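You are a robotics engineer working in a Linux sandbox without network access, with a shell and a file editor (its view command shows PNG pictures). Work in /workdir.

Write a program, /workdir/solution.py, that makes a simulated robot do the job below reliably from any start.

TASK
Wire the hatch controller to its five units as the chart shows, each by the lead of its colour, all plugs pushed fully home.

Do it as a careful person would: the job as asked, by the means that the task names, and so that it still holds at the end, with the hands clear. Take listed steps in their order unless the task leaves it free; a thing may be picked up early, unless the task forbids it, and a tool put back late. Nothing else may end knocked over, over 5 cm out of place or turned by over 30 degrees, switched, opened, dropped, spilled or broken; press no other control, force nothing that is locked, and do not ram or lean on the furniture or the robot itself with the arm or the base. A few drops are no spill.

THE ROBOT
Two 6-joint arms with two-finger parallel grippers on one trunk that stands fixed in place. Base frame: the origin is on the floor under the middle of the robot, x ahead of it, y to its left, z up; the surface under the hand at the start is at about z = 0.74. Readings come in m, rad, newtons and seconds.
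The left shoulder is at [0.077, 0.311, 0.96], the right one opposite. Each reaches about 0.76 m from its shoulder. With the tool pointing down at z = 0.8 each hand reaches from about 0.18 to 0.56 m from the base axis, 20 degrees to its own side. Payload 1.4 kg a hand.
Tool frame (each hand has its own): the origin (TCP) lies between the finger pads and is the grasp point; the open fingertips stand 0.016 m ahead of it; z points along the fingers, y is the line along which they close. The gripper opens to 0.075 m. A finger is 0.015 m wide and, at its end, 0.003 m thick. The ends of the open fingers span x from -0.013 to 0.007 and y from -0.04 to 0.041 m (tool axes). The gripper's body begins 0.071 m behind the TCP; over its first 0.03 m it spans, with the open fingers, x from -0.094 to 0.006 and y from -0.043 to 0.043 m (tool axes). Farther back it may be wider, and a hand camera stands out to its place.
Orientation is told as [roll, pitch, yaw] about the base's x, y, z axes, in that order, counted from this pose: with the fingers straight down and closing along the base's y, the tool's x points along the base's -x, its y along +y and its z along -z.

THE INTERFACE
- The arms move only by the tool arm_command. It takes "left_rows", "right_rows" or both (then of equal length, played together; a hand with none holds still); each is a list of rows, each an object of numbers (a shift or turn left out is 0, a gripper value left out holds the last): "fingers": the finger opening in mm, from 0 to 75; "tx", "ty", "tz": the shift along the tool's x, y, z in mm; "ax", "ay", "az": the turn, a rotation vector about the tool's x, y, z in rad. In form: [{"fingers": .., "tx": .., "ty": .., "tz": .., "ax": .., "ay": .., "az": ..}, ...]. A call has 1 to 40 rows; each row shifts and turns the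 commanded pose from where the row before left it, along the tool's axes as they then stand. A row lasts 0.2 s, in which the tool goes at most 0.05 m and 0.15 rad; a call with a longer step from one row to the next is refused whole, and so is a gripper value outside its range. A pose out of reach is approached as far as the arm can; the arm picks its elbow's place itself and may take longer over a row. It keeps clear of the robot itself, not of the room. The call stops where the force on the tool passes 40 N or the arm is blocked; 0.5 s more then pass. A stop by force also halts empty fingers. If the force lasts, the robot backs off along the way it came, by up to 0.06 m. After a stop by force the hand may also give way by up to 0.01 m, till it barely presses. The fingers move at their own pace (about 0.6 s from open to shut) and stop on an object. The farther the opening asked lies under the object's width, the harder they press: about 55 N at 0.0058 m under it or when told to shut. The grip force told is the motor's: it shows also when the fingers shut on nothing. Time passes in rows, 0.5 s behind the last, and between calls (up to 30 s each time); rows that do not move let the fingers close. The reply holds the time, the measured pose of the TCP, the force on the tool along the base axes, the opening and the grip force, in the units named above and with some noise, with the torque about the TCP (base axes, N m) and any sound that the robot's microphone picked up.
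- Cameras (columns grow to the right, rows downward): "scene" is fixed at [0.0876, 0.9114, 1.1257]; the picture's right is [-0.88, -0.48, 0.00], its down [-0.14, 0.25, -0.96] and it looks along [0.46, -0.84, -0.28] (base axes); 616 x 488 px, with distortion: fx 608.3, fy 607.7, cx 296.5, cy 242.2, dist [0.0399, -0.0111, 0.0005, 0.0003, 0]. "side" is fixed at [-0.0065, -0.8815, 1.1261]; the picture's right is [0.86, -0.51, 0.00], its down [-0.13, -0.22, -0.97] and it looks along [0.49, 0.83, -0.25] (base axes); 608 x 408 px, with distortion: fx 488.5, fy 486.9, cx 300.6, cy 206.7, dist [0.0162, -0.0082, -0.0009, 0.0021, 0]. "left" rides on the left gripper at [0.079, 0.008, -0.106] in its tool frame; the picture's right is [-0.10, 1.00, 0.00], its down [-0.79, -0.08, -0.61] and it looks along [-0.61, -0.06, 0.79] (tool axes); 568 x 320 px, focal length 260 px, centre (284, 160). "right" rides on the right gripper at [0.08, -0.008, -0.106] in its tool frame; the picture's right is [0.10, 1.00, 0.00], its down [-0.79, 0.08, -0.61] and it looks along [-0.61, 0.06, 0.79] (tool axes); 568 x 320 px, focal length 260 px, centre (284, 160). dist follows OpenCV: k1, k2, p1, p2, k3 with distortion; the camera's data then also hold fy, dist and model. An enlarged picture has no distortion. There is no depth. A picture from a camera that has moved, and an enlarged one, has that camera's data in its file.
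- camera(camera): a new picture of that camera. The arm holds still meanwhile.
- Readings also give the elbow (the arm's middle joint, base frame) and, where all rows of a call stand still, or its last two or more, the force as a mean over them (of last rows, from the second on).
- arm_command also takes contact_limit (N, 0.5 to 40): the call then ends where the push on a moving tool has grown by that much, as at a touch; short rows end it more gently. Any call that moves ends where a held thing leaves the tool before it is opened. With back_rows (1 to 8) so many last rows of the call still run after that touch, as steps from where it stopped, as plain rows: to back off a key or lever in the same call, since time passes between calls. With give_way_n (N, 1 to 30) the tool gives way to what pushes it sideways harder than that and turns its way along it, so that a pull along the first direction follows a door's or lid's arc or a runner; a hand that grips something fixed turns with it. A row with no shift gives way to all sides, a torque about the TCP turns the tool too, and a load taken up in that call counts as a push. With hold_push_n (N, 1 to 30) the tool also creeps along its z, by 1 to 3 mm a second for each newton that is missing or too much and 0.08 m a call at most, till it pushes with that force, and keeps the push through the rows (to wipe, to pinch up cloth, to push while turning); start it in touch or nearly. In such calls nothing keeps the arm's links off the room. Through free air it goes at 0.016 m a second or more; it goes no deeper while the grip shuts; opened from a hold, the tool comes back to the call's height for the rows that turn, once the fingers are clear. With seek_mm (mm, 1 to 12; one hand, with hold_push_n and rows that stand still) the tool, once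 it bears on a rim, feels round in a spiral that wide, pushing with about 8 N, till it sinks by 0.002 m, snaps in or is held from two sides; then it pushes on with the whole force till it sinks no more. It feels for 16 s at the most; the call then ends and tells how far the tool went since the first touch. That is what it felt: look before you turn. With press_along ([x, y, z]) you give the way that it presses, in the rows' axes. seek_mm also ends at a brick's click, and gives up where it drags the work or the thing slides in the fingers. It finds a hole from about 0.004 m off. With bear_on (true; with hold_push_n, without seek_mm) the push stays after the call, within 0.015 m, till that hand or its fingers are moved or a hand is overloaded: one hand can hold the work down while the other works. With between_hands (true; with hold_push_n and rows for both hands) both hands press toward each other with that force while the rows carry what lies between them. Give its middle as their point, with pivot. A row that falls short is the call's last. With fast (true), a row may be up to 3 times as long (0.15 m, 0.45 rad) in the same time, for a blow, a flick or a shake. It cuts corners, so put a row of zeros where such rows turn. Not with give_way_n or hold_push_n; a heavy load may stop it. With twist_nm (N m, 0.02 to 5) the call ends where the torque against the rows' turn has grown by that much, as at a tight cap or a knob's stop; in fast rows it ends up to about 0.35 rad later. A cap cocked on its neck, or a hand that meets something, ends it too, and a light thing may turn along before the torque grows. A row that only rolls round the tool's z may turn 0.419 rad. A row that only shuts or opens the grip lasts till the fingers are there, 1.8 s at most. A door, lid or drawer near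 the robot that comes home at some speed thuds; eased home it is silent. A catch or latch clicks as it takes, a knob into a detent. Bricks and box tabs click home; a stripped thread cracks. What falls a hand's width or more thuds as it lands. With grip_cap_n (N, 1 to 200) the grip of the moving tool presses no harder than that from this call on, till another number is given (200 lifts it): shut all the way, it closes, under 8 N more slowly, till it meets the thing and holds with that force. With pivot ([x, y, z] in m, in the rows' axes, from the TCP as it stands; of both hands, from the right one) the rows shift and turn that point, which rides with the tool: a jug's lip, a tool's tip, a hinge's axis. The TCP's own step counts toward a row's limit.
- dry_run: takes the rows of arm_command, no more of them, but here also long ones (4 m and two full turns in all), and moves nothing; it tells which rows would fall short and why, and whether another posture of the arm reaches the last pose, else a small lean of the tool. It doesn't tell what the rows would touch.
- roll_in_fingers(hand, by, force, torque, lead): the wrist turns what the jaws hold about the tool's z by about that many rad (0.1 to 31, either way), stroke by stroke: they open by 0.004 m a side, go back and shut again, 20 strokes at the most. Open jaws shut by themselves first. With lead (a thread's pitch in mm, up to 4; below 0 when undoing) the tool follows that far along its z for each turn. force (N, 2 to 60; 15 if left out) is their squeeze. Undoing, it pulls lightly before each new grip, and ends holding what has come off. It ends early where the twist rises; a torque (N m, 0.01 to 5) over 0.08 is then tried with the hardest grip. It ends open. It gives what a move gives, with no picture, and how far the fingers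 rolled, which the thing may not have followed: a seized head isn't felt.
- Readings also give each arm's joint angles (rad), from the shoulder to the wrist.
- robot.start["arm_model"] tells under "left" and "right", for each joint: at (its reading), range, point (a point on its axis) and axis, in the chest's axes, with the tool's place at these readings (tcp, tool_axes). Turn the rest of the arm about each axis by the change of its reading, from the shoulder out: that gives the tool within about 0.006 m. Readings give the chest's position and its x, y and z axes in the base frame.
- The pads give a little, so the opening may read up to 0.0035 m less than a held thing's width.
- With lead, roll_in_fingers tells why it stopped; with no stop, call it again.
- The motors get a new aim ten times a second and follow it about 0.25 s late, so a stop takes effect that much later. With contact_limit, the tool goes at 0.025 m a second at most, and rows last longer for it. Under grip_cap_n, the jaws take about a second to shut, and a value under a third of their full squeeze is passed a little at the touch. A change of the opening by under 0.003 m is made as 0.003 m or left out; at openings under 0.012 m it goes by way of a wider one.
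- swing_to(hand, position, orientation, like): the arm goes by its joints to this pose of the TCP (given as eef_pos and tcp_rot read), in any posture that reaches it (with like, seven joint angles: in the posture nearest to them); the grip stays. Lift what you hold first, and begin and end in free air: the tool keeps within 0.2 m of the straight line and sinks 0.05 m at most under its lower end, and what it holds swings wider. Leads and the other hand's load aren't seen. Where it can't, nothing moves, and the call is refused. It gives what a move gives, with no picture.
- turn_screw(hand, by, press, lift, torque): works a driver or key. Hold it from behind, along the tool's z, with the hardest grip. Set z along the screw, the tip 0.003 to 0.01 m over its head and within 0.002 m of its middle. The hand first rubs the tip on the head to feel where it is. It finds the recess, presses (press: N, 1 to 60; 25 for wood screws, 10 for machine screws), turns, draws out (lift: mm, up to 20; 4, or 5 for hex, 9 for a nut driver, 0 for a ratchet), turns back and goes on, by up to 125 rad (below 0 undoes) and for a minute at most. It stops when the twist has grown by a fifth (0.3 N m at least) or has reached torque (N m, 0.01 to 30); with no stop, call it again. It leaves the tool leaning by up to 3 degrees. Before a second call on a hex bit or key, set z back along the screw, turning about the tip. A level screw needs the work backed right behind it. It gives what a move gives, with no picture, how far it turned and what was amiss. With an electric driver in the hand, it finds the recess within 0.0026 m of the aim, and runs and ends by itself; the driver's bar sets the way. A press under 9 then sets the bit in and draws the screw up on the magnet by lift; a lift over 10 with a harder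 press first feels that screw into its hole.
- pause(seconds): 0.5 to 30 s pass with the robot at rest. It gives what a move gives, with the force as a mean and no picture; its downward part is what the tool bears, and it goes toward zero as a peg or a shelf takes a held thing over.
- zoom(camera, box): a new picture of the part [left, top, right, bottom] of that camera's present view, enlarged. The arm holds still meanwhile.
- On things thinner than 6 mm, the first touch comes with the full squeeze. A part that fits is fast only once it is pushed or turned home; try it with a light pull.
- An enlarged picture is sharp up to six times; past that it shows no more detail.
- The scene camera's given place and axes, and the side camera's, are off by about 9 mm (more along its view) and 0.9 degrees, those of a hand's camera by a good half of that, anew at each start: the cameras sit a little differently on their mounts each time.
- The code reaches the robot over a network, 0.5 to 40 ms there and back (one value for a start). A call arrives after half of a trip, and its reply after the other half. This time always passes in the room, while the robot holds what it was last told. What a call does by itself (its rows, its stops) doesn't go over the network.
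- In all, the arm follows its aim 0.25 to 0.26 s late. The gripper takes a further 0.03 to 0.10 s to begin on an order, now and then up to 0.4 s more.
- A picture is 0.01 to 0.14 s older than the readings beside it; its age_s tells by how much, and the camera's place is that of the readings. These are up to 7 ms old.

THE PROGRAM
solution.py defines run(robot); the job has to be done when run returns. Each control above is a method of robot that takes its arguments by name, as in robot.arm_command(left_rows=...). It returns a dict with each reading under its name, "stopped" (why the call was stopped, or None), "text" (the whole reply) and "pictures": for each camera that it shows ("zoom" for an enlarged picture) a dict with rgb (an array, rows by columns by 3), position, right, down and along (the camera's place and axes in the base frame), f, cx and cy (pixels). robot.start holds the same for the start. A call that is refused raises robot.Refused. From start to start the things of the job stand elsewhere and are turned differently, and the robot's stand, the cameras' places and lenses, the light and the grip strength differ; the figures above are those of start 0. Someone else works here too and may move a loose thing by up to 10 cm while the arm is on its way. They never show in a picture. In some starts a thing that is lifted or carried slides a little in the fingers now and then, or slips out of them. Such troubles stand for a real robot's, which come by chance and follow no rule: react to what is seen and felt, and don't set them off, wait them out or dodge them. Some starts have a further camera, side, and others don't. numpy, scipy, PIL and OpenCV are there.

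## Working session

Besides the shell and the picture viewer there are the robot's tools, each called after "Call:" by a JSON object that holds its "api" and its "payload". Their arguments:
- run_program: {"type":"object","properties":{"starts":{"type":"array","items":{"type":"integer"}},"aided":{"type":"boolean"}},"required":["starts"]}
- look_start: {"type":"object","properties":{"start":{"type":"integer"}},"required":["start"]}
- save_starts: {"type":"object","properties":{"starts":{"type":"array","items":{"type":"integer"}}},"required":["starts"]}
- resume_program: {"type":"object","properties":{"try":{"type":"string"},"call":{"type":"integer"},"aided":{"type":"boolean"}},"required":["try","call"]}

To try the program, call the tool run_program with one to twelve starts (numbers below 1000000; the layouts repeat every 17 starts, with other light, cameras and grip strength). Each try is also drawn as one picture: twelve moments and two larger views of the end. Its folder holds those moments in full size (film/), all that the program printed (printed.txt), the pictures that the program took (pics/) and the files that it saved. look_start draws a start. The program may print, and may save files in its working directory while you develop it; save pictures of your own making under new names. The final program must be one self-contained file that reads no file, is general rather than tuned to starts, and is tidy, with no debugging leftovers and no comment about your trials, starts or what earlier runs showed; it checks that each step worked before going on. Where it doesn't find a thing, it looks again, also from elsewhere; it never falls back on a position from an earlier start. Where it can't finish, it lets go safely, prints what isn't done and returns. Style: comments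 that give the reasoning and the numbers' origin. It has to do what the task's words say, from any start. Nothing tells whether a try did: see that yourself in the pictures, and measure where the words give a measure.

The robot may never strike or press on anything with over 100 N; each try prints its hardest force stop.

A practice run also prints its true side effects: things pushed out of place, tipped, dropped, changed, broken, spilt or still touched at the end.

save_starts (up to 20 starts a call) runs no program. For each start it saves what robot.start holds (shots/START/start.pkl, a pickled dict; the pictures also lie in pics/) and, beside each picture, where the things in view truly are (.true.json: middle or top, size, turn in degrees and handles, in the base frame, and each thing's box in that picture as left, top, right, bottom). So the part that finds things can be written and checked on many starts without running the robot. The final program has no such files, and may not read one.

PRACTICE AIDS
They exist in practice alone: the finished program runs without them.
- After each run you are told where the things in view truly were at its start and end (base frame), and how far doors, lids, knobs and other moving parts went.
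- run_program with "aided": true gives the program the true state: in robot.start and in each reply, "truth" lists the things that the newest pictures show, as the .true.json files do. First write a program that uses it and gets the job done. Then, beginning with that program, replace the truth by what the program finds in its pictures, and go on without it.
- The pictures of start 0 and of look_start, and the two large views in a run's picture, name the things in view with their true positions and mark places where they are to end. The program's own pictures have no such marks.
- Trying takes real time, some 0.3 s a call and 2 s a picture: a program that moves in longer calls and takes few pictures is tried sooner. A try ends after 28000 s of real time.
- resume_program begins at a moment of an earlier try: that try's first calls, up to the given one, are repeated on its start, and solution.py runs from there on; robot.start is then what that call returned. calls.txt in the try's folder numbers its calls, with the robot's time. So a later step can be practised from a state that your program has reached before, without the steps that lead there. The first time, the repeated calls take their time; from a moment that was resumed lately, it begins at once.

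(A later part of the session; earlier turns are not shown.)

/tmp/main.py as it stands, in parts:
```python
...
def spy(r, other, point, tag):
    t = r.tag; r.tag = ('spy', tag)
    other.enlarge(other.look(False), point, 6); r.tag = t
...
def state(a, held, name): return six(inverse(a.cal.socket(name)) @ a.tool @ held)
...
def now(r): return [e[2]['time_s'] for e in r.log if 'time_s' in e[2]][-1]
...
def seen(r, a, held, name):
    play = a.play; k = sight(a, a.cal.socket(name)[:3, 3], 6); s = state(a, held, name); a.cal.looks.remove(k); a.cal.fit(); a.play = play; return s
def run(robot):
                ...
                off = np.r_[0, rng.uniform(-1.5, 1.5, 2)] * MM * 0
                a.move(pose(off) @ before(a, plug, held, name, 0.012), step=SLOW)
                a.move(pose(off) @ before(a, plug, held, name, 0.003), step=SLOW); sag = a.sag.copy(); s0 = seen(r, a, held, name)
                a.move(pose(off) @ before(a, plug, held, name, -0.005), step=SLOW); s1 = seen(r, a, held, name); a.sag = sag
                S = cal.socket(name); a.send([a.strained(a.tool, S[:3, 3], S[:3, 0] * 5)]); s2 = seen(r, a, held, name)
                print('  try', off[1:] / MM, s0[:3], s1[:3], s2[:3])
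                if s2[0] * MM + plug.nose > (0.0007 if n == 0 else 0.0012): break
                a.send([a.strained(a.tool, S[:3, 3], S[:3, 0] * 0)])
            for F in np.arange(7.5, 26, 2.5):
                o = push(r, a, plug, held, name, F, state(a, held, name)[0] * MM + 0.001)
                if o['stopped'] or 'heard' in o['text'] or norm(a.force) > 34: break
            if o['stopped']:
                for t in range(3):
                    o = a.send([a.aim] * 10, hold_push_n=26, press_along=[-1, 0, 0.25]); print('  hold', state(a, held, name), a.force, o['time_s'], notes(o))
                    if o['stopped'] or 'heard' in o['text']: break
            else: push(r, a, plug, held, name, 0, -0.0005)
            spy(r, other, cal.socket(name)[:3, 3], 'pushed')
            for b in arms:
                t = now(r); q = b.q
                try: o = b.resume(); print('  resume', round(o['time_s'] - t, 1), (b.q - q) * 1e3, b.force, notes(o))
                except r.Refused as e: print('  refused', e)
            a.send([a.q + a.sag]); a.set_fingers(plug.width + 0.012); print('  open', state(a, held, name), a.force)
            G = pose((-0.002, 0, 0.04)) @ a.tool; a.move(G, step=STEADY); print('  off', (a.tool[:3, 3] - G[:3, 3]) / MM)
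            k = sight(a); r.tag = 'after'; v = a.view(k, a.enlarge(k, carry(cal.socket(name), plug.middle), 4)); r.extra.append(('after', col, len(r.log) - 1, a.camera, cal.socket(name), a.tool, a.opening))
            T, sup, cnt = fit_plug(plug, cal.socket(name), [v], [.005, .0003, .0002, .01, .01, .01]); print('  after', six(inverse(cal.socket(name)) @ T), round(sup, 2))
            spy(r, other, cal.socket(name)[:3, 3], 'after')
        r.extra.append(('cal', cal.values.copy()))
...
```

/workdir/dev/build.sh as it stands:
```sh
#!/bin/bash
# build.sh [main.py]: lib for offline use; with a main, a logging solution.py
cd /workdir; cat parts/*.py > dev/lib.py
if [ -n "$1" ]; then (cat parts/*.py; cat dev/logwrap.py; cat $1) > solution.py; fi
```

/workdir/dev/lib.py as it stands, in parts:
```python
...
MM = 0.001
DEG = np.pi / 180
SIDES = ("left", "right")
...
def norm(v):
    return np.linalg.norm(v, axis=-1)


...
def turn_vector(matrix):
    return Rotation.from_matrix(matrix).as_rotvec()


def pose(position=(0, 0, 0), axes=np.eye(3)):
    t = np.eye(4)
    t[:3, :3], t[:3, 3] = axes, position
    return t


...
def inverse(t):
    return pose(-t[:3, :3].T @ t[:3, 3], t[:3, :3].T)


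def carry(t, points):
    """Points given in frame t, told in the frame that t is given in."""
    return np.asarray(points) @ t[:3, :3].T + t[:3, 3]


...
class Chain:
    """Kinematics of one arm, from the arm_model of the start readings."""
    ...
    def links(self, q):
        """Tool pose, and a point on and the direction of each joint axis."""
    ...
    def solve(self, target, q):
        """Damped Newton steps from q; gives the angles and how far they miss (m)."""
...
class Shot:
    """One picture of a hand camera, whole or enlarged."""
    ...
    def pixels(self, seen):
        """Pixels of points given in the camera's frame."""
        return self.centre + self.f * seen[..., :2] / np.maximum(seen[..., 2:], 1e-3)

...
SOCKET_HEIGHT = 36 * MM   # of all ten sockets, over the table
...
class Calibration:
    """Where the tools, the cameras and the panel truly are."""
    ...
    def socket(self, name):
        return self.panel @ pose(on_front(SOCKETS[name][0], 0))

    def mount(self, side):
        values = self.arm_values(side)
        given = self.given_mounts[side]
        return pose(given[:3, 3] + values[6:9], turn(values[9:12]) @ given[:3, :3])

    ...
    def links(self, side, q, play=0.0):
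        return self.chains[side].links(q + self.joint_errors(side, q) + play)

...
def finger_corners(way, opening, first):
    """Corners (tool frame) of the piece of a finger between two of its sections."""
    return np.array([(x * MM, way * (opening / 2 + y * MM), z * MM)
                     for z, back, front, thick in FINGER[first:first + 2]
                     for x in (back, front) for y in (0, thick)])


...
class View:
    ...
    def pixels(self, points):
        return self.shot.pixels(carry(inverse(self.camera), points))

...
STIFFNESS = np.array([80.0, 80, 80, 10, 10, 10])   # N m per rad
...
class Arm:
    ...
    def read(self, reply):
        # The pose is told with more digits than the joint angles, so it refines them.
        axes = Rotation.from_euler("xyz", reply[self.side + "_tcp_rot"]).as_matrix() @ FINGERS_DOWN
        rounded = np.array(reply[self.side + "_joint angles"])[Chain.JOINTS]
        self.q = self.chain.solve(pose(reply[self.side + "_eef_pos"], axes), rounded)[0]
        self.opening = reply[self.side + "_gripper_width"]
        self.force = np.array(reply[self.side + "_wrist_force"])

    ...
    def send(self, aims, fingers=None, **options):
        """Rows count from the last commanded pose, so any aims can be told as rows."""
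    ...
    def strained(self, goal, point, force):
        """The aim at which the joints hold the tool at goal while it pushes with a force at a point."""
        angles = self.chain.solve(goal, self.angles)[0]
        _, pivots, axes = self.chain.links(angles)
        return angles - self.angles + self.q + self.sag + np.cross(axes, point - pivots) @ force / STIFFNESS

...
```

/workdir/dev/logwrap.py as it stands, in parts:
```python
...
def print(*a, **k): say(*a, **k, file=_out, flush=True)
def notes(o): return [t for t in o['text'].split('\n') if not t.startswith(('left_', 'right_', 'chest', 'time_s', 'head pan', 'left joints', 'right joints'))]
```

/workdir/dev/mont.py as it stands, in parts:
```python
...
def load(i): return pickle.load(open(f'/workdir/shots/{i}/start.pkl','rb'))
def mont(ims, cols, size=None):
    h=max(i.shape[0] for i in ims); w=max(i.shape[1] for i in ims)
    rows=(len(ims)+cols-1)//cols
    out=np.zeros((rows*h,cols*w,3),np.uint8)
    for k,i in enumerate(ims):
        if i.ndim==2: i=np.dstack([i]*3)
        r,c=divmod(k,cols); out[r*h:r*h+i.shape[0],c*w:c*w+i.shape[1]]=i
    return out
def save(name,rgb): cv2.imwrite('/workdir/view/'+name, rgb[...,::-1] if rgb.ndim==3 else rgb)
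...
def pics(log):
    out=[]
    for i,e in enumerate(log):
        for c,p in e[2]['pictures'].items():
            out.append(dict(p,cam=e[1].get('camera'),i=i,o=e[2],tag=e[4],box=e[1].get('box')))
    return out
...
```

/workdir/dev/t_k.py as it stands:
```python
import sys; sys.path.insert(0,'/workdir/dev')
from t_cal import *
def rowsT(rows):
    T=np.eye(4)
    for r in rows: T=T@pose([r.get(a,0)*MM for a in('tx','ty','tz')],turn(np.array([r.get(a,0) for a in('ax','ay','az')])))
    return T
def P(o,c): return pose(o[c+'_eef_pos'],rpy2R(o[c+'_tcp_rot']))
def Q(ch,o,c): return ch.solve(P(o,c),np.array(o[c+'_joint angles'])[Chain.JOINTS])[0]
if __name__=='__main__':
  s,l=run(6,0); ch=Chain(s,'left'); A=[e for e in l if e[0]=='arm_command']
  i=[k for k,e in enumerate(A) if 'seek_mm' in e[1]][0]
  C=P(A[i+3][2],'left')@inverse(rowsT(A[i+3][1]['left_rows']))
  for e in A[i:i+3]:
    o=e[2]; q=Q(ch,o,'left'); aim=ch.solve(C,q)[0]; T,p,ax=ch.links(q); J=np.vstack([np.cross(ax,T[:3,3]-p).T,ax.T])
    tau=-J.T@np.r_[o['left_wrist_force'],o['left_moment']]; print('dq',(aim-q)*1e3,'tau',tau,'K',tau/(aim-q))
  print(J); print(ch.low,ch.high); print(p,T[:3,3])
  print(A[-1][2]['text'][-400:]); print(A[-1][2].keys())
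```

Call:
{"api": "run_program", "payload": {"starts": [0,11], "aided": true}}

```text
start 0: the program ran to its end; ended at 83 s after 107 calls; force stops 0; side effects: none; picture: runs/009_start0/film.png
truly, at the start (base frame, m): red lead middle [0.741, -0.307, 0.743]; red plug middle [0.621, -0.303, 0.746], turned 119.0 degrees; red plug middle [0.65, -0.356, 0.746], turned 119.0 degrees; green lead middle [0.275, -0.258, 0.742]; green plug middle [0.371, -0.203, 0.746], turned -75.0 degrees; green plug middle [0.386, -0.26, 0.746], turned -75.0 degrees; white lead middle [0.287, 0.197, 0.742]; white plug middle [0.376, 0.253, 0.746], turned -75.0 degrees; white plug middle [0.395, 0.197, 0.746], turned -74.0 degrees; yellow lead middle [0.736, 0.397, 0.743]; yellow plug middle [0.633, 0.437, 0.747], turned 84.0 degrees; yellow plug middle [0.627, 0.378, 0.747], turned 84.0 degrees; blue lead middle [0.299, 0.0, 0.742]; blue plug middle [0.399, 0.035, 0.745], turned -84.0 degrees; blue plug middle [0.407, -0.023, 0.745], turned -87.0 degrees
truly, at the end (base frame, m): red lead middle [0.741, -0.307, 0.743]; red plug middle [0.621, -0.303, 0.746], turned 119.0 degrees; red plug middle [0.65, -0.356, 0.746], turned 119.0 degrees; green lead middle [0.275, -0.259, 0.741]; green plug middle [0.371, -0.202, 0.746], turned -75.0 degrees; green plug middle [0.386, -0.26, 0.746], turned -75.0 degrees; white lead middle [0.287, 0.197, 0.742]; white plug middle [0.376, 0.253, 0.746], turned -75.0 degrees; white plug middle [0.395, 0.197, 0.746], turned -74.0 degrees; yellow lead middle [0.736, 0.397, 0.743]; yellow plug middle [0.633, 0.437, 0.747], turned 84.0 degrees; yellow plug middle [0.627, 0.378, 0.747], turned 84.0 degrees; blue lead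 middle [0.351, -0.189, 0.744]; blue plug middle [0.394, 0.004, 0.745], turned -5.0 degrees; blue plug middle [0.48, -0.294, 0.745], turned -114.0 degrees; wiring chart middle [0.719, -0.014, 0.873], turned -87.0 degrees
EXC

start 11: the program ran to its end; ended at 124 s after 158 calls; force stops 0; side effects: none; picture: runs/009_start11/film.png
truly, at the start (base frame, m): red lead middle [0.559, -0.415, 0.743]; red plug middle [0.451, -0.402, 0.746], turned 99.0 degrees; red plug middle [0.46, -0.461, 0.746], turned 99.0 degrees; green lead middle [0.15, -0.187, 0.714]; green plug middle [0.249, -0.147, 0.747], turned -86.0 degrees; green plug middle [0.254, -0.208, 0.746], turned -86.0 degrees; white lead middle [0.301, 0.16, 0.743]; white plug middle [0.409, 0.189, 0.746], turned -90.0 degrees; white plug middle [0.405, 0.126, 0.746], turned -93.0 degrees; yellow lead middle [0.719, 0.285, 0.743]; yellow plug middle [0.63, 0.351, 0.747], turned 69.0 degrees; yellow plug middle [0.608, 0.295, 0.747], turned 69.0 degrees; blue lead middle [0.296, -0.033, 0.742]; blue plug middle [0.403, -0.018, 0.745], turned -97.0 degrees; blue plug middle [0.392, -0.076, 0.745], turned -99.0 degrees; wiring chart middle [0.672, -0.093, 0.873], turned -88.0 degrees
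truly, at the end (base frame, m): red lead middle [0.559, -0.415, 0.743]; red plug middle [0.451, -0.402, 0.746], turned 99.0 degrees; red plug middle [0.46, -0.461, 0.746], turned 99.0 degrees; green lead middle [0.15, -0.19, 0.706]; green plug middle [0.237, -0.168, 0.746], turned -105.0 degrees; green plug middle [0.254, -0.211, 0.746], turned -89.0 degrees; white lead middle [0.308, 0.235, 0.743]; white plug middle [0.429, 0.296, 0.747], turned -79.0 degrees; white plug middle [0.406, 0.128, 0.747], turned -123.0 degrees; yellow lead middle [0.719, 0.285, 0.743]; yellow plug middle [0.63, 0.351, 0.747], turned 69.0 degrees; yellow plug middle [0.608, 0.295, 0.747], turned 69.0 degrees; blue lead middle [0.318, -0.194, 0.742]; blue plug middle [0.403, -0.029, 0.745], turned -25.0 degrees; blue plug middle [0.43, -0.297, 0.745], turned -115.0 degrees; wiring chart middle [0.672, -0.093, 0.873], turned -88.0 degrees
```

```bash
cd /workdir && for s in 0 11; do grep -v -E "held|loc|align|tips" runs/009_start$s/out.txt | cut -c1-250; done
```

```text
blue READER [ 0.41 -0.02  0.74] 3
  at grasp [-1.03  0.62 -0.45] [ 0.2 -0.2  2.8]
  width 15.699999999999998 54.4
  try [0. 0.] [-9.97  0.96  2.95] [-8.47  0.57 -1.48] [-7.61  0.51  0.22]
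  push 7.5 [-6.14 -0.27 -0.74 -0.05  0.43 -0.09] [-1.1 -0.8 -2.7] [  -1.  -27.  -27. -192.   -2.   -3.] 0.9 []
  push 10.0 [-5.42 -0.6  -0.34 -0.14  0.2  -0.16] [-8.8  1.  -5.5] [  -0.  -27.  -50. -243.   -3.   -4.] 0.7 []
  hold [-5.54 -0.28 -0.16 -0.2  11.77 -0.15] [-15.4  -0.6   6.2] 72.7 ['stops so far: 1']
  hold [-6.34 -0.51  1.04 -0.4  24.41 -0.47] [-22.3  -1.3   7.2] 75.2 ['stops so far: 1']
  resume 0.7 [-0.77  1.22 -1.51 -3.72 -2.23  0.48] [2.6 1.9 0.6] ['stops so far: 2']
  resume 0.8 [-0.21 -1.14  0.13  1.01  0.03 -0.2 ] [ 0.4 -0.4 -1.8] ['stops so far: 2']
  open [-26.46  -0.54   8.29  -0.56  38.84  -0.18] [-1.8  0.  -0.3]
  off [ 0.08 -0.17 -0.49]
  after [-3.42  0.01 -0.   -0.04 -0.    0.07] 0.13
Traceback (most recent call last):
  File "solution.py", line 1062, in run
    if n == 1: assert other.move(raised(other.tool, 0.05), park(-1), fingers=0.075)
                      ~~~~~~~~~~^^^^^^^^^^^^^^^^^^^^^^^^^^^^^^^^^^^^^^^^^^^^^^^^^^^
AssertionError

blue READER [ 0.39 -0.08  0.74] -9
  at grasp [-1.21 -0.55  0.01] [-0.9 -1.4  3.1]
  width 15.8 56.5
  try [-0.  0.] [-11.76   0.16  -0.43] [-7.99 -0.07  0.12] [-7.62 -0.1   0.28]
  push 7.5 [-3.99  0.35  1.63  0.13 -0.13  0.14] [-8.6 -0.4 -1.5] [   4.  -19.  -36. -184.   10.    1.] 0.8 []
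  hold [-3.3   0.25  1.81 -0.03 10.7   0.18] [-14.    1.2   3. ] 73.2 ['stops so far: 1']
  hold [-5.37  0.39  3.65 -0.08 23.16 -0.1 ] [-21.7  -0.3   4. ] 75.7 ['stops so far: 1']
  hold [-8.34  0.26  5.67 -0.24 33.68  0.06] [-28.2  -0.2   1.8] 78.2 ['stops so far: 1']
  resume 0.8 [-2.62  4.   -3.9  -0.45 -2.24 -3.13] [ 2.9  2.  -0.7] ['stops so far: 1']
  resume 0.9 [ 0.73  2.9  -1.78 24.89  1.67  0.73] [-3.7  0.4 -0.1] ['stops so far: 1']
  open [-15.     0.17   6.21  -0.35  35.27   0.02] [-1.5 -0.6  0.2]
  off [-0.38  0.02  0.58]
  after [-0.71  0.03 -0.   -0.   -0.   -0.05] 0.12
white LAMP [0.41 0.19 0.75] 0
  at grasp [-1.29 -0.52 -0.53] [ 0.6 -0.5  1.7]
  width 11.2 57.4
  try [-0.  0.] [-11.91  -0.59   0.64] [-9.38  0.07  0.36] [-8.61  0.08  0.58]
  push 7.5 [-6.42  0.25  1.87  0.11  0.05 -0.13] [-7.4 -0.5 -2.5] [  -2.  -13.  -43. -185.   -2.    1.] 0.8 ['stops so far: 1']
  push 10.0 [-4.19  0.32  1.84  0.1  -0.35 -0.06] [-11.3   0.2  -1.8] [  -4.  -20.  -59. -233.   -1.   -0.] 0.7 ['stops so far: 1']
  hold [-2.91  0.43  1.53  0.07 10.76 -0.03] [-14.9   0.8   8.6] 113.6 ['stops so far: 2']
  hold [-4.86  0.41  2.7  -0.04 23.05  0.23] [-25.5   0.6   9.1] 116.2 ['stops so far: 2']
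  resume 0.8 [ 1.3  -2.81  4.72 -8.96  1.62  2.28] [3.  0.2 0.1] ['stops so far: 3']
  resume 0.7 [ 0.99  2.27 -3.07 -3.18 -0.38  0.29] [ 2.2 -2.2  0. ] ['stops so far: 3']
  open [-23.52  -0.15   8.85  -0.03  36.05  -0.12] [-2.   0.9 -0.3]
  off [0.38 0.06 0.37]
  after [-0.23  0.42 -0.01 -0.01 -0.05 -0.92] 0.1
```

```bash
cd /workdir && grep -h blocked runs/009_start*/out.txt | cut -c1-220 | sed 's/the commanded.*//'; cat > dev/t_block.py <<'EOF'
import sys; sys.path.insert(0,'/workdir/dev')
from t_k import *
np.set_printoptions(precision=1)
for rn,st in [(7,0),(7,3),(9,0),(9,11)]:
    s,l=run(rn,st); ch={c:Chain(s,c) for c in SIDES}; T={c:P(s,c) for c in SIDES}; prev=s
    for n,k,o,_,tag in l:
        if n=='swing_to': T[k['hand']]=P(o,k['hand'])
        if n!='arm_command': continue
        c=[c for c in SIDES if c+'_rows' in k][0]; T0=T[c]; T[c]=T[c]@rowsT(k[c+'_rows']); d=inverse(P(prev,c))@T[c]; d0=inverse(P(prev,c))@T0
        if tag=='push' and norm(d[:3,3])>0.07 and 'hold_push_n' not in k:
            q=Q(ch[c],prev,c); print(rn,st,c[0],len(k[c+'_rows']),'from %.3f %.2f to %.3f %.2f'%(norm(d0[:3,3]),norm(turn_vector(d0[:3,:3])),norm(d[:3,3]),norm(turn_vector(d[:3,:3]))),np.round((ch[c].solve(T[c],q)[0]-q)*1e3),'moved',(P(o,c)-P(prev,c))[:3,3]*1e3,'F',round(norm(prev[c+'_wrist_force'])),round(o['time_s']-prev['time_s'],1),(o['stopped'] or '')[10:60])
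        if o['stopped']: T={c:P(o,c) for c in SIDES}
        prev=o
EOF
python3 dev/t_block.py
```

```text
  push 12.5 [-10.04  -0.36  -2.13  -0.06   1.34  -0.14] [-1.6 -0.3  1.6] [0. 0. 0. 0. 0. 0.] 1.3 ['stops so far: 1', 'stopped in row 1 (right hand): the arm was blocked; 
  hold [-26.16  -0.67   7.89  -0.64  38.84  -0.12] [-6.5  0.4 -0.2] 78.1 ['stops so far: 2', 'stopped in row 10 (right hand): the arm was blocked (hand on something outside); 
  push 10.0 [-5.58  0.34  0.36  0.13  0.27  0.14] [ 0.   0.4 -1.7] [0. 0. 0. 0. 0. 0.] 1.4 ['stops so far: 1', 'stopped in row 1 (right hand): the arm was blocked; 
  push 12.5 [-5.54  0.45  0.41  0.11  0.16  0.03] [ 1.3  0.1 -2.8] [0. 0. 0. 0. 0. 0.] 1.3 ['stops so far: 2', 'stopped in row 1 (left hand): the arm was blocked; 
  hold [-24.76   0.42   9.22  -0.03  36.45  -0.1 ] [-2.5 -0.5  1.3] 119.2 ['stops so far: 3', 'stopped in row 10 (left hand): the arm was blocked (hand on something outside); 
7 0 l 2 from 0.056 0.19 to 0.094 0.32 [   2.  -19.  -61. -235.   -5.   -2.] moved [ 1.6 -0.4  0.9] F 5 0.9 
7 0 l 2 from 0.092 0.31 to 0.131 0.43 [   1.  -24.  -88. -323.   -5.   -0.] moved [-0.4  0.9 -1.6] F 13 1.4  row 2 (left hand): the arm was blocked; the comma
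7 0 r 2 from 0.046 0.16 to 0.077 0.26 [ -43.   -5.  -60. -168.   99.   -9.] moved [ 5.5 -0.4 -0.3] F 3 0.9 
7 0 r 2 from 0.073 0.25 to 0.107 0.35 [ -62.   -4.  -92. -221.  131.  -16.] moved [ 2.8 -0.6  0. ] F 16 0.9 
7 0 r 2 from 0.105 0.36 to 0.136 0.46 [ -77.  -15.  -98. -295.  170.   -6.] moved [ 5.4 -0.2  0.1] F 22 0.9 
7 0 r 2 from 0.132 0.45 to 0.162 0.55 [ -88.  -29. -101. -358.  208.  -10.] moved [-5.3  0.3 -0.1] F 24 1.7  row 2 (right hand): the arm was blocked; the comm
7 0 r 2 from 0.053 0.15 to 0.090 0.27 [ -13.   10. -105. -175.   -4.  -14.] moved [ 1.  -0.2  0.5] F 3 0.9 
7 0 r 2 from 0.089 0.27 to 0.126 0.39 [ -13.    3. -130. -264.   -3.  -14.] moved [ 1.5 -0.2  0.6] F 11 0.9 
7 0 r 2 from 0.125 0.39 to 0.162 0.51 [ -13.   -3. -153. -354.   -4.  -14.] moved [-11.    1.5  -4.5] F 18 1.4  row 2 (right hand): the arm was blocked; the comm
7 3 l 2 from 0.056 0.19 to 0.093 0.32 [  -8.  -17.  -61. -236.   18.   -2.] moved [2.2 0.  0.2] F 7 0.9 
7 3 l 2 from 0.091 0.31 to 0.130 0.43 [ -12.  -24.  -90. -319.   26.   -5.] moved [-1.3 -0.4 -0.9] F 9 1.4  row 2 (left hand): the arm was blocked; the comma
7 3 r 2 from 0.044 0.15 to 0.076 0.25 [ -36.   -5.  -63. -164.   96.  -11.] moved [ 5.9  0.  -0.3] F 6 1.0 
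7 3 r 2 from 0.071 0.24 to 0.106 0.35 [ -54.  -10.  -88. -224.  124.  -17.] moved [ 2.8 -0.4  0.4] F 11 0.9 
7 3 r 2 from 0.103 0.35 to 0.134 0.46 [ -66.  -19.  -97. -298.  164.   -9.] moved [ 5.2 -0.3  0. ] F 18 0.9 
7 3 r 2 from 0.130 0.45 to 0.159 0.56 [ -74.  -33. -105. -360.  202.   -8.] moved [ 1.1 -0.1  0.4] F 23 0.9 
7 3 r 2 from 0.158 0.56 to 0.187 0.66 [ -87.  -44. -110. -443.  240.  -11.] moved [-5.9  0.2 -0.8] F 28 1.5  row 2 (right hand): the arm was blocked (hand on 
7 3 r 2 from 0.065 0.21 to 0.100 0.32 [ -15.  -17.  -88. -199.   69.  -33.] moved [ 1.2 -0.2  0.2] F 8 0.9 
7 3 r 2 from 0.099 0.32 to 0.136 0.43 [ -12.  -25. -115. -284.   63.  -32.] moved [-11.4   7.5  -4.3] F 14 1.4  row 2 (right hand): the arm was blocked; the comm
9 0 r 1 from 0.044 0.15 to 0.071 0.26 [  -1.  -27.  -25. -203.   -1.   -4.] moved [ 1.7 -0.3  0.3] F 5 0.9 
9 0 r 1 from 0.070 0.25 to 0.094 0.32 [  -1.  -28.  -49. -247.   -1.   -3.] moved [ 0.7 -0.7  0.3] F 3 0.7 
9 0 r 1 from 0.094 0.32 to 0.117 0.40 [  -1.  -31.  -66. -300.   -2.   -4.] moved [-4.5  0.6 -1.3] F 10 1.3  row 1 (right hand): the arm was blocked; the comm
9 11 r 1 from 0.045 0.16 to 0.070 0.25 [   2.  -16.  -36. -195.    7.   -0.] moved [ 1.7 -0.2 -0.1] F 2 0.8 
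9 11 r 1 from 0.069 0.24 to 0.094 0.32 [   2.  -20.  -57. -241.    8.    1.] moved [-1.5  0.  -1.2] F 9 1.4  row 1 (right hand): the arm was blocked; the comm
9 11 l 1 from 0.047 0.16 to 0.072 0.25 [  -4.  -11.  -44. -194.   -3.   -1.] moved [ 1.  -0.1  0.3] F 3 0.8 
9 11 l 1 from 0.071 0.24 to 0.095 0.32 [  -4.  -15.  -63. -245.   -4.   -0.] moved [ 2.2 -1.2 -0.2] F 8 0.7 
9 11 l 1 from 0.094 0.32 to 0.118 0.39 [  -4.  -19.  -84. -291.   -4.   -1.] moved [-1.3  0.3 -1.2] F 11 1.3  row 1 (left hand): the arm was blocked; the comma
```

```bash
cd /workdir
python3 - <<'EOF'
import sys; sys.path.insert(0,'dev')
from t_k import *
for st in (0,3):
    s,l=run(7,st); ex=pickle.load(open(f'runs/007_start{st}/extra.pkl','rb')); ch={c:Chain(s,c) for c in SIDES}
    for e in ex:
        if e[0]=='push' and norm(e[3]-e[4])>0 and e[2]>=10:
            T,p,ax=ch[e[1]].links(e[4]); J=np.vstack([np.cross(ax,T[:3,3]-p).T,ax.T]); print(e[2],(e[3]-e[4]-e[7])*STIFFNESS,-J.T@np.r_[e[5],e[6]],e[6])
p='dev/exp3.py'; s=open(p).read()
a=s.index("            for F in np.arange(7.5"); b=s.index("            spy(r, other, cal.socket(name)[:3, 3], 'pushed')")
s=s[:a]+'''            for F in (14, 18, 22, 26, 30):
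                x = state(a, held, name)[0] * MM; t = now(r)
                prof = [(x * (1 - u), 5 + (F - 5) * u) for u in np.linspace(0, 1, 7)[1:]] + [(0, F)] * 3 + [(0, F * u) for u in np.linspace(1, 0, 7)[1:]]
                o = a.send([a.strained(S @ pose((x, 0, 0)) @ inverse(held), S[:3, 3], S[:3, 0] * f) for x, f in prof])
                print('  push', F, state(a, held, name), seen(r, a, held, name), a.force, round(o['time_s'] - t, 1), notes(o))
                if o['stopped'] or 'heard' in o['text']: break
'''+s[b:]
s=s.replace("for b in arms:\n","for b in arms * bool(o['stopped']):\n")
open(p,'w').write(s)
EOF
cat dev/exp_common.py dev/exp3.py > /tmp/main.py; dev/build.sh /tmp/main.py
```

```text
10 [-0.04 -1.3  -4.53 -2.33 -0.06  0.03] [ 0.43 -3.68 -6.18 -3.33 -0.14 -0.  ] [-0.05, 0.19, 0.03]
10 [-3.02 -1.23 -3.25 -1.57  0.9  -0.08] [-2.68 -4.25 -5.63 -3.46  0.97  0.12] [0.09, 0.08, -0.03]
14 [-4.72 -1.07 -5.66 -2.22  1.26 -0.03] [-3.62 -4.54 -7.18 -4.81  1.06  0.21] [0.0, 0.05, -0.1]
18 [-5.74 -1.82 -6.61 -2.81  1.63 -0.09] [-5.31 -4.62 -7.35 -4.95  1.64  0.14] [0.08, 0.13, -0.05]
10 [-0.64  0.76 -6.72 -2.03  0.07 -0.09] [-0.22 -2.26 -4.78 -2.69  0.14 -0.05] [0.07, 0.15, 0.02]
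14 [-0.69  0.12 -8.44 -2.94  0.05 -0.09] [-0.44 -3.74 -7.66 -4.18  0.23 -0.11] [0.08, 0.04, 0.0]
10 [-0.49 -1.53 -4.66 -2.24  0.18 -0.02] [-0.55 -2.13 -4.27 -2.41  0.31  0.01] [-0.04, 0.26, -0.03]
10 [-2.53 -1.43 -3.66 -1.54  0.86 -0.07] [-2.25 -2.3  -4.05 -2.49  0.86  0.13] [-0.08, 0.23, 0.0]
14 [-4.12 -1.28 -6.09 -2.21  1.22 -0.05] [-4.06 -3.28 -5.83 -3.43  1.45  0.01] [0.03, 0.04, -0.05]
18 [-4.88 -2.18 -7.03 -2.82  1.59 -0.04] [-4.22 -4.73 -8.17 -4.78  1.57  0.08] [0.08, 0.12, -0.08]
22 [-5.96 -3.04 -7.46 -3.63  1.98 -0.06] [-5.13 -5.34 -9.58 -5.59  1.78  0.12] [0.12, -0.08, -0.06]
10 [-1.13 -1.07 -5.63 -2.14  0.69 -0.24] [-1.41 -3.22 -6.11 -3.12  0.67 -0.18] [0.07, -0.05, 0.1]
```

Call:
{"api": "run_program", "payload": {"starts": [0,11], "aided": true}}

```text
start 0: the program ran to its end; ended at 124 s after 169 calls; force stops 0; side effects: none; picture: runs/010_start0/film.png
truly, at the start (base frame, m): red lead middle [0.741, -0.307, 0.743]; red plug middle [0.621, -0.303, 0.746], turned 119.0 degrees; red plug middle [0.65, -0.356, 0.746], turned 119.0 degrees; green lead middle [0.275, -0.258, 0.742]; green plug middle [0.371, -0.203, 0.746], turned -75.0 degrees; green plug middle [0.386, -0.26, 0.746], turned -75.0 degrees; white lead middle [0.287, 0.197, 0.742]; white plug middle [0.376, 0.253, 0.746], turned -75.0 degrees; white plug middle [0.395, 0.197, 0.746], turned -74.0 degrees; yellow lead middle [0.736, 0.397, 0.743]; yellow plug middle [0.633, 0.437, 0.747], turned 84.0 degrees; yellow plug middle [0.627, 0.378, 0.747], turned 84.0 degrees; blue lead middle [0.299, 0.0, 0.742]; blue plug middle [0.399, 0.035, 0.745], turned -84.0 degrees; blue plug middle [0.407, -0.023, 0.745], turned -87.0 degrees
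truly, at the end (base frame, m): red lead middle [0.741, -0.307, 0.743]; red plug middle [0.621, -0.303, 0.746], turned 119.0 degrees; red plug middle [0.65, -0.356, 0.746], turned 119.0 degrees; green lead middle [0.275, -0.259, 0.742]; green plug middle [0.371, -0.203, 0.746], turned -75.0 degrees; green plug middle [0.386, -0.26, 0.746], turned -75.0 degrees; white lead middle [0.337, 0.262, 0.749]; white plug middle [0.49, 0.3, 0.778], turned -90.0 degrees; white plug middle [0.4, 0.198, 0.747], turned -100.0 degrees; yellow lead middle [0.736, 0.397, 0.743]; yellow plug middle [0.633, 0.437, 0.747], turned 84.0 degrees; yellow plug middle [0.627, 0.378, 0.747], turned 84.0 degrees; blue lead middle [0.357, -0.192, 0.75]; blue plug middle [0.395, 0.006, 0.745], turned -7.0 degrees; blue plug middle [0.49, -0.295, 0.778], turned -90.0 degrees; wiring chart middle [0.719, -0.014, 0.873], turned -87.0 degrees

start 11: the program ran to its end; ended at 139 s after 164 calls; force stops 0; side effects: none; picture: runs/010_start11/film.png
truly, at the start (base frame, m): red lead middle [0.559, -0.415, 0.743]; red plug middle [0.451, -0.402, 0.746], turned 99.0 degrees; red plug middle [0.46, -0.461, 0.746], turned 99.0 degrees; green lead middle [0.15, -0.187, 0.714]; green plug middle [0.249, -0.147, 0.747], turned -86.0 degrees; green plug middle [0.254, -0.208, 0.746], turned -86.0 degrees; white lead middle [0.301, 0.16, 0.743]; white plug middle [0.409, 0.189, 0.746], turned -90.0 degrees; white plug middle [0.405, 0.126, 0.746], turned -93.0 degrees; yellow lead middle [0.719, 0.285, 0.743]; yellow plug middle [0.63, 0.351, 0.747], turned 69.0 degrees; yellow plug middle [0.608, 0.295, 0.747], turned 69.0 degrees; blue lead middle [0.296, -0.033, 0.742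]; blue plug middle [0.403, -0.018, 0.745], turned -97.0 degrees; blue plug middle [0.392, -0.076, 0.745], turned -99.0 degrees; wiring chart middle [0.672, -0.093, 0.873], turned -88.0 degrees
truly, at the end (base frame, m): red lead middle [0.559, -0.415, 0.743]; red plug middle [0.451, -0.402, 0.746], turned 99.0 degrees; red plug middle [0.46, -0.461, 0.746], turned 99.0 degrees; green lead middle [0.15, -0.189, 0.706]; green plug middle [0.237, -0.166, 0.746], turned -105.0 degrees; green plug middle [0.254, -0.212, 0.746], turned -89.0 degrees; white lead middle [0.301, 0.16, 0.743]; white plug middle [0.409, 0.189, 0.746], turned -90.0 degrees; white plug middle [0.405, 0.126, 0.746], turned -93.0 degrees; yellow lead middle [0.719, 0.285, 0.743]; yellow plug middle [0.63, 0.351, 0.747], turned 69.0 degrees; yellow plug middle [0.608, 0.295, 0.747], turned 69.0 degrees; blue lead middle [0.324, -0.199, 0.748]; blue plug middle [0.404, -0.028, 0.745], turned -27.0 degrees; blue plug middle [0.439, -0.295, 0.778], turned -90.0 degrees; wiring chart middle [0.672, -0.093, 0.873], turned -88.0 degrees
```

```bash
cd /workdir && for s in 0 11; do grep -v -E "^  (held|loc|align)|tips" runs/010_start$s/out.txt | cut -c1-250; done
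```

```text
blue READER [ 0.41 -0.02  0.74] 3
  at grasp [-1.55  0.11 -0.4 ] [-0.3 -0.1  3.3]
  width 15.9 54.7
  try [0. 0.] [-9.61  1.99  2.98] [-8.66  1.27  0.28] [-8.09  0.91  0.25]
  push 14 [-5.77 -0.61 -2.05  0.06  0.89  0.16] [-4.34  0.26  0.3   0.46  0.54  0.18] [-2.2  1.2 -1.3] 3.6 []
  push 18 [-5.36 -0.99 -2.09  0.11  0.78  0.1 ] [-4.05  0.23  0.22  0.51  0.45  0.19] [-0.6  0.1  0.2] 3.9 []
  push 22 [-1.42 -0.98 -2.25  0.13  0.22  0.22] [ 0.04  0.19  0.1   0.49 -0.14  0.3 ] [2.  0.7 0. ] 3.8 ['heard: snap']
  open [-1.82 -1.24 -2.57  0.13  0.27  0.31] [-1.7  0.5 -0.8]
  off [ 1.26 -0.03  0.42]
  after [-3.46 -1.38 -0.77  0.24  1.41  0.38] 0.97
white LAMP [0.38 0.25 0.75] 15
  at grasp [-0.8   0.82 -0.29] [-0.5  0.2  3.1]
  width 11.6 55.5
  try [ 0. -0.] [-11.88  -1.04  -0.19] [-9.34 -0.06  0.48] [-8.83  0.02  0.74]
  try [-0.  0.] [-13.63   0.82   0.22] [-9.4  -0.02  0.51] [-8.78 -0.03  0.76]
  push 14 [-4.38 -0.07  0.48  0.03  0.46  0.01] [-4.52 -0.04  0.52  0.08  0.43 -0.07] [-6.3 -0.1  1.5] 3.7 []
  push 18 [-0.19  0.02  0.64  0.11 -0.04 -0.11] [-0.41  0.02  0.47  0.09 -0.03 -0.1 ] [-2.6 -0.3 -0.1] 4.1 ['heard: snap']
  open [ 0.55  0.02  1.17  0.1  -0.21 -0.1 ] [1.  0.6 0.4]
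  off [ 0.97 -0.06 -0.05]
  after [0.15 0.12 0.21 0.   0.22 0.07] 0.73
blue READER [ 0.39 -0.08  0.74] -9
  at grasp [-0.3  -1.78  0.24] [0.  0.4 2.5]
  width 15.8 56.9
  try [-0.  0.] [-12.74  -0.06  -1.07] [-7.79  0.16  0.14] [-7.38  0.12  0.23]
  push 14 [-3.78  0.03 -0.06 -0.17  0.28  0.04] [-3.9   0.1   0.07 -0.04  0.27 -0.04] [-5.   0.7  2.4] 3.7 []
  push 18 [ 0.03  0.2   0.5  -0.08 -0.29 -0.08] [-0.17  0.06  0.21 -0.03 -0.25 -0.22] [ 1.7  1.5 -2.5] 3.8 ['heard: snap']
  open [-0.19  0.24  0.28 -0.05 -0.17 -0.13] [-0.9  0.6 -1.4]
  off [1.26 0.11 0.88]
  after [ 0.04  0.18 -0.19 -0.14  0.27 -0.07] 1.0
white LAMP [0.41 0.19 0.75] 0
  at grasp [-4.52 46.74  2.96] [-1.4  1.4  1.5]
  width 0.0 43.1
  try [-0.  0.] [-24.79  51.84  -4.75] [-14.45  50.71   0.98] [  6.04 101.39  28.03]
  push 14 [-1.42 43.92  8.94 -0.11 -3.38  2.96] [-1.35 41.35  8.92 -0.34 -3.3   2.78] [-1.3 -0.8  1.6] 3.8 []
  push 18 [-2.23 42.38  9.59 -0.2  -3.1   2.65] [-2.12 40.25  9.42 -0.4  -3.    2.6 ] [ 1.6 -0.3  1.3] 3.9 []
  push 22 [-2.62 42.75  9.9  -0.29 -3.1   2.86] [-2.48 40.85  9.95 -0.37 -3.05  2.69] [ 1.  -0.6  1.3] 3.8 []
  push 26 [-1.53 43.97 10.3  -0.28 -3.16  2.86] [-1.3  42.07 10.29 -0.32 -3.09  2.72] [ 1.2 -0.2  0.7] 3.8 []
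  push 30 [-3.83 42.61  8.56 -0.37 -2.99  2.79] [-3.64 40.48  8.54 -0.51 -2.91  2.64] [-1.1 -1.5  2.5] 5.1 []
  open [-16.15  86.92   6.91  -0.44  -3.88   6.04] [ 0.9 -0.6  0. ]
  off [-3.26  0.9   4.45]
  after [-6.53  0.02 -0.03  0.   -0.09 -0.05] 0.02
```

```bash
cd /workdir
grep -E "^  (held|loc|align)|tips" runs/010_start0/out.txt | head -9 | cut -c1-250; python3 - <<'EOF'
import sys; sys.path.insert(0,'dev')
from t_k import *
s,l=run(10,11)
for e in l:
    t=[t for t in e[2]['text'].split('\n') if 'reach' in t]
    if t: print(e[4],e[2]['time_s'],e[2]['left_joint angles'],t[0][:300])
print(Chain(s,'left').low,Chain(s,'left').high); ex=pickle.load(open('runs/010_start11/extra.pkl','rb')); print(ex[-1][1][:6]/DEG)
s,l=run(10,0); P=pics(l); i=[k for k,p in enumerate(P) if p['tag']=='align'][0]; j=[k for k,p in enumerate(P) if p['tag']=='after'][0]
save('a.png',mont([up(p) for p in P[i+3:i+6]+P[j-2:j+1]],3))
EOF
```

```text
tips True; left 31; left 17; left 17; left 24; left 25; tips True; right 31; right 27; right 16; right 24; right 25; panel [506.23  15.03 774.57] 1.7643025837541453
  loc [425.16  -9.63 741.69  -0.03   0.06   4.42] 0.97 123 dz -1.76 21
  loc [424.44  -9.88 741.75   0.05   0.6    4.39] 1.0 113 dz -1.53 18
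  held [-0.66  0.15 -0.15 -0.18 -0.04  1.17] 0.79 77
  held [-0.72  0.09 -0.13 -0.17 -0.02  1.02] 0.8 78
  held [-0.73 -0.04 -0.07 -0.3  -0.23  0.7 ] 0.83 82
  align [-21.26  -1.12  -0.28   0.26  -0.14   0.16] -> [-20.78  -0.36   0.11   0.19  -0.45  -0.18] 0
  held [-0.91  0.06 -0.02 -0.23 -0.22  0.93] 0.8 79
  align [-12.96  -0.5    0.28  -0.03  -0.05   0.15] -> [-13.13  -0.4    0.33   0.04  -0.04   0.38] 0
survey 16.0 [0.897, 0.492, 0.0, 1.702, 0.618, 2.016, 0.848] left hand out of reach, approached as far as the arm can: row 8 (row 8: the arm would meet the other arm; short by 0.021 m and 0.035 rad)
[-2.58 -1.54  0.03 -1.54  0.03 -2.06] [3.02 2.06 3.05 1.54 3.11 2.06]
[ 1.26 -0.19  0.41 -2.78  0.85  0.96]
```

View /workdir/view/a.png

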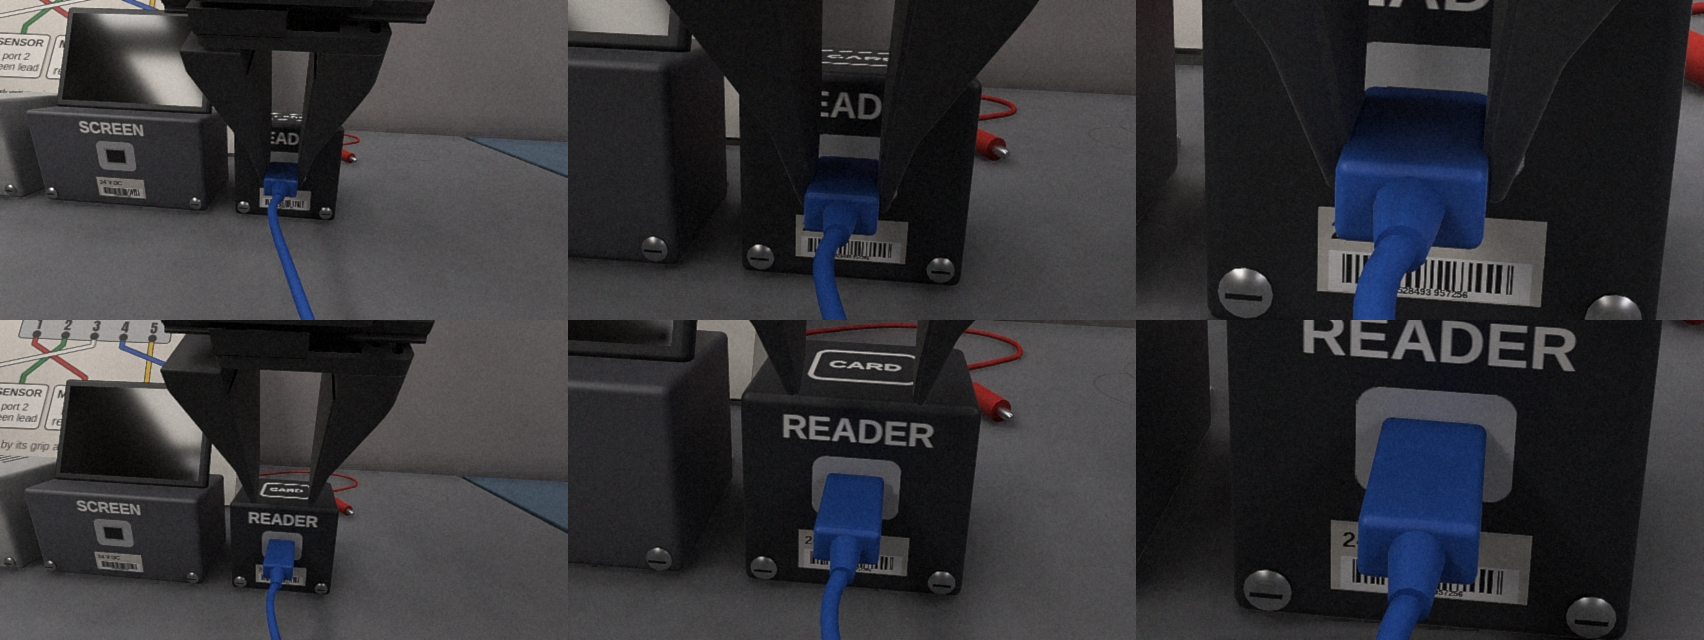

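```bash
cd /workdir
python3 - <<'EOF'
import sys; sys.path.insert(0,'dev')
from t_k import *
ims=[]
for rn,st,sel in [(10,0,[1,2,5]),(7,3,[7,10,12])]:
    s,l=run(rn,st); ex=pickle.load(open(f'runs/{rn:03d}_start{st}/extra.pkl','rb')); cal=Calibration(s); cal.values=ex[-1][1]
    S=[p for p in pics(l) if p['tag'][0]=='spy']
    for p in [S[i] for i in sel]:
        o=[e[2] for e in l[:p['i']] if e[0]=='arm_command'][-1]; c=p['cam']; w='left' if c=='right' else 'right'
        cam=cal.links(c,Q(cal.chains[c],o,c))[0]@cal.mount(c); T=cal.links(w,Q(cal.chains[w],o,w))[0]; sh=Shot(p); im=(255*(sh.rgb/255)**0.55).astype(np.uint8)
        for way in(-1,1):
            for i in range(3):
                h=cv2.convexHull(sh.pixels(carry(inverse(cam)@T,finger_corners(way,o[w+'_gripper_width'],i))).astype(np.int32)); cv2.polylines(im,[h],True,(255,0,255),1)
        ims.append(im[::-1,::-1])
save('a.png',cv2.resize(mont(ims,3),None,fx=.85,fy=.85,interpolation=cv2.INTER_AREA))
EOF
```

```text
(no output)
```

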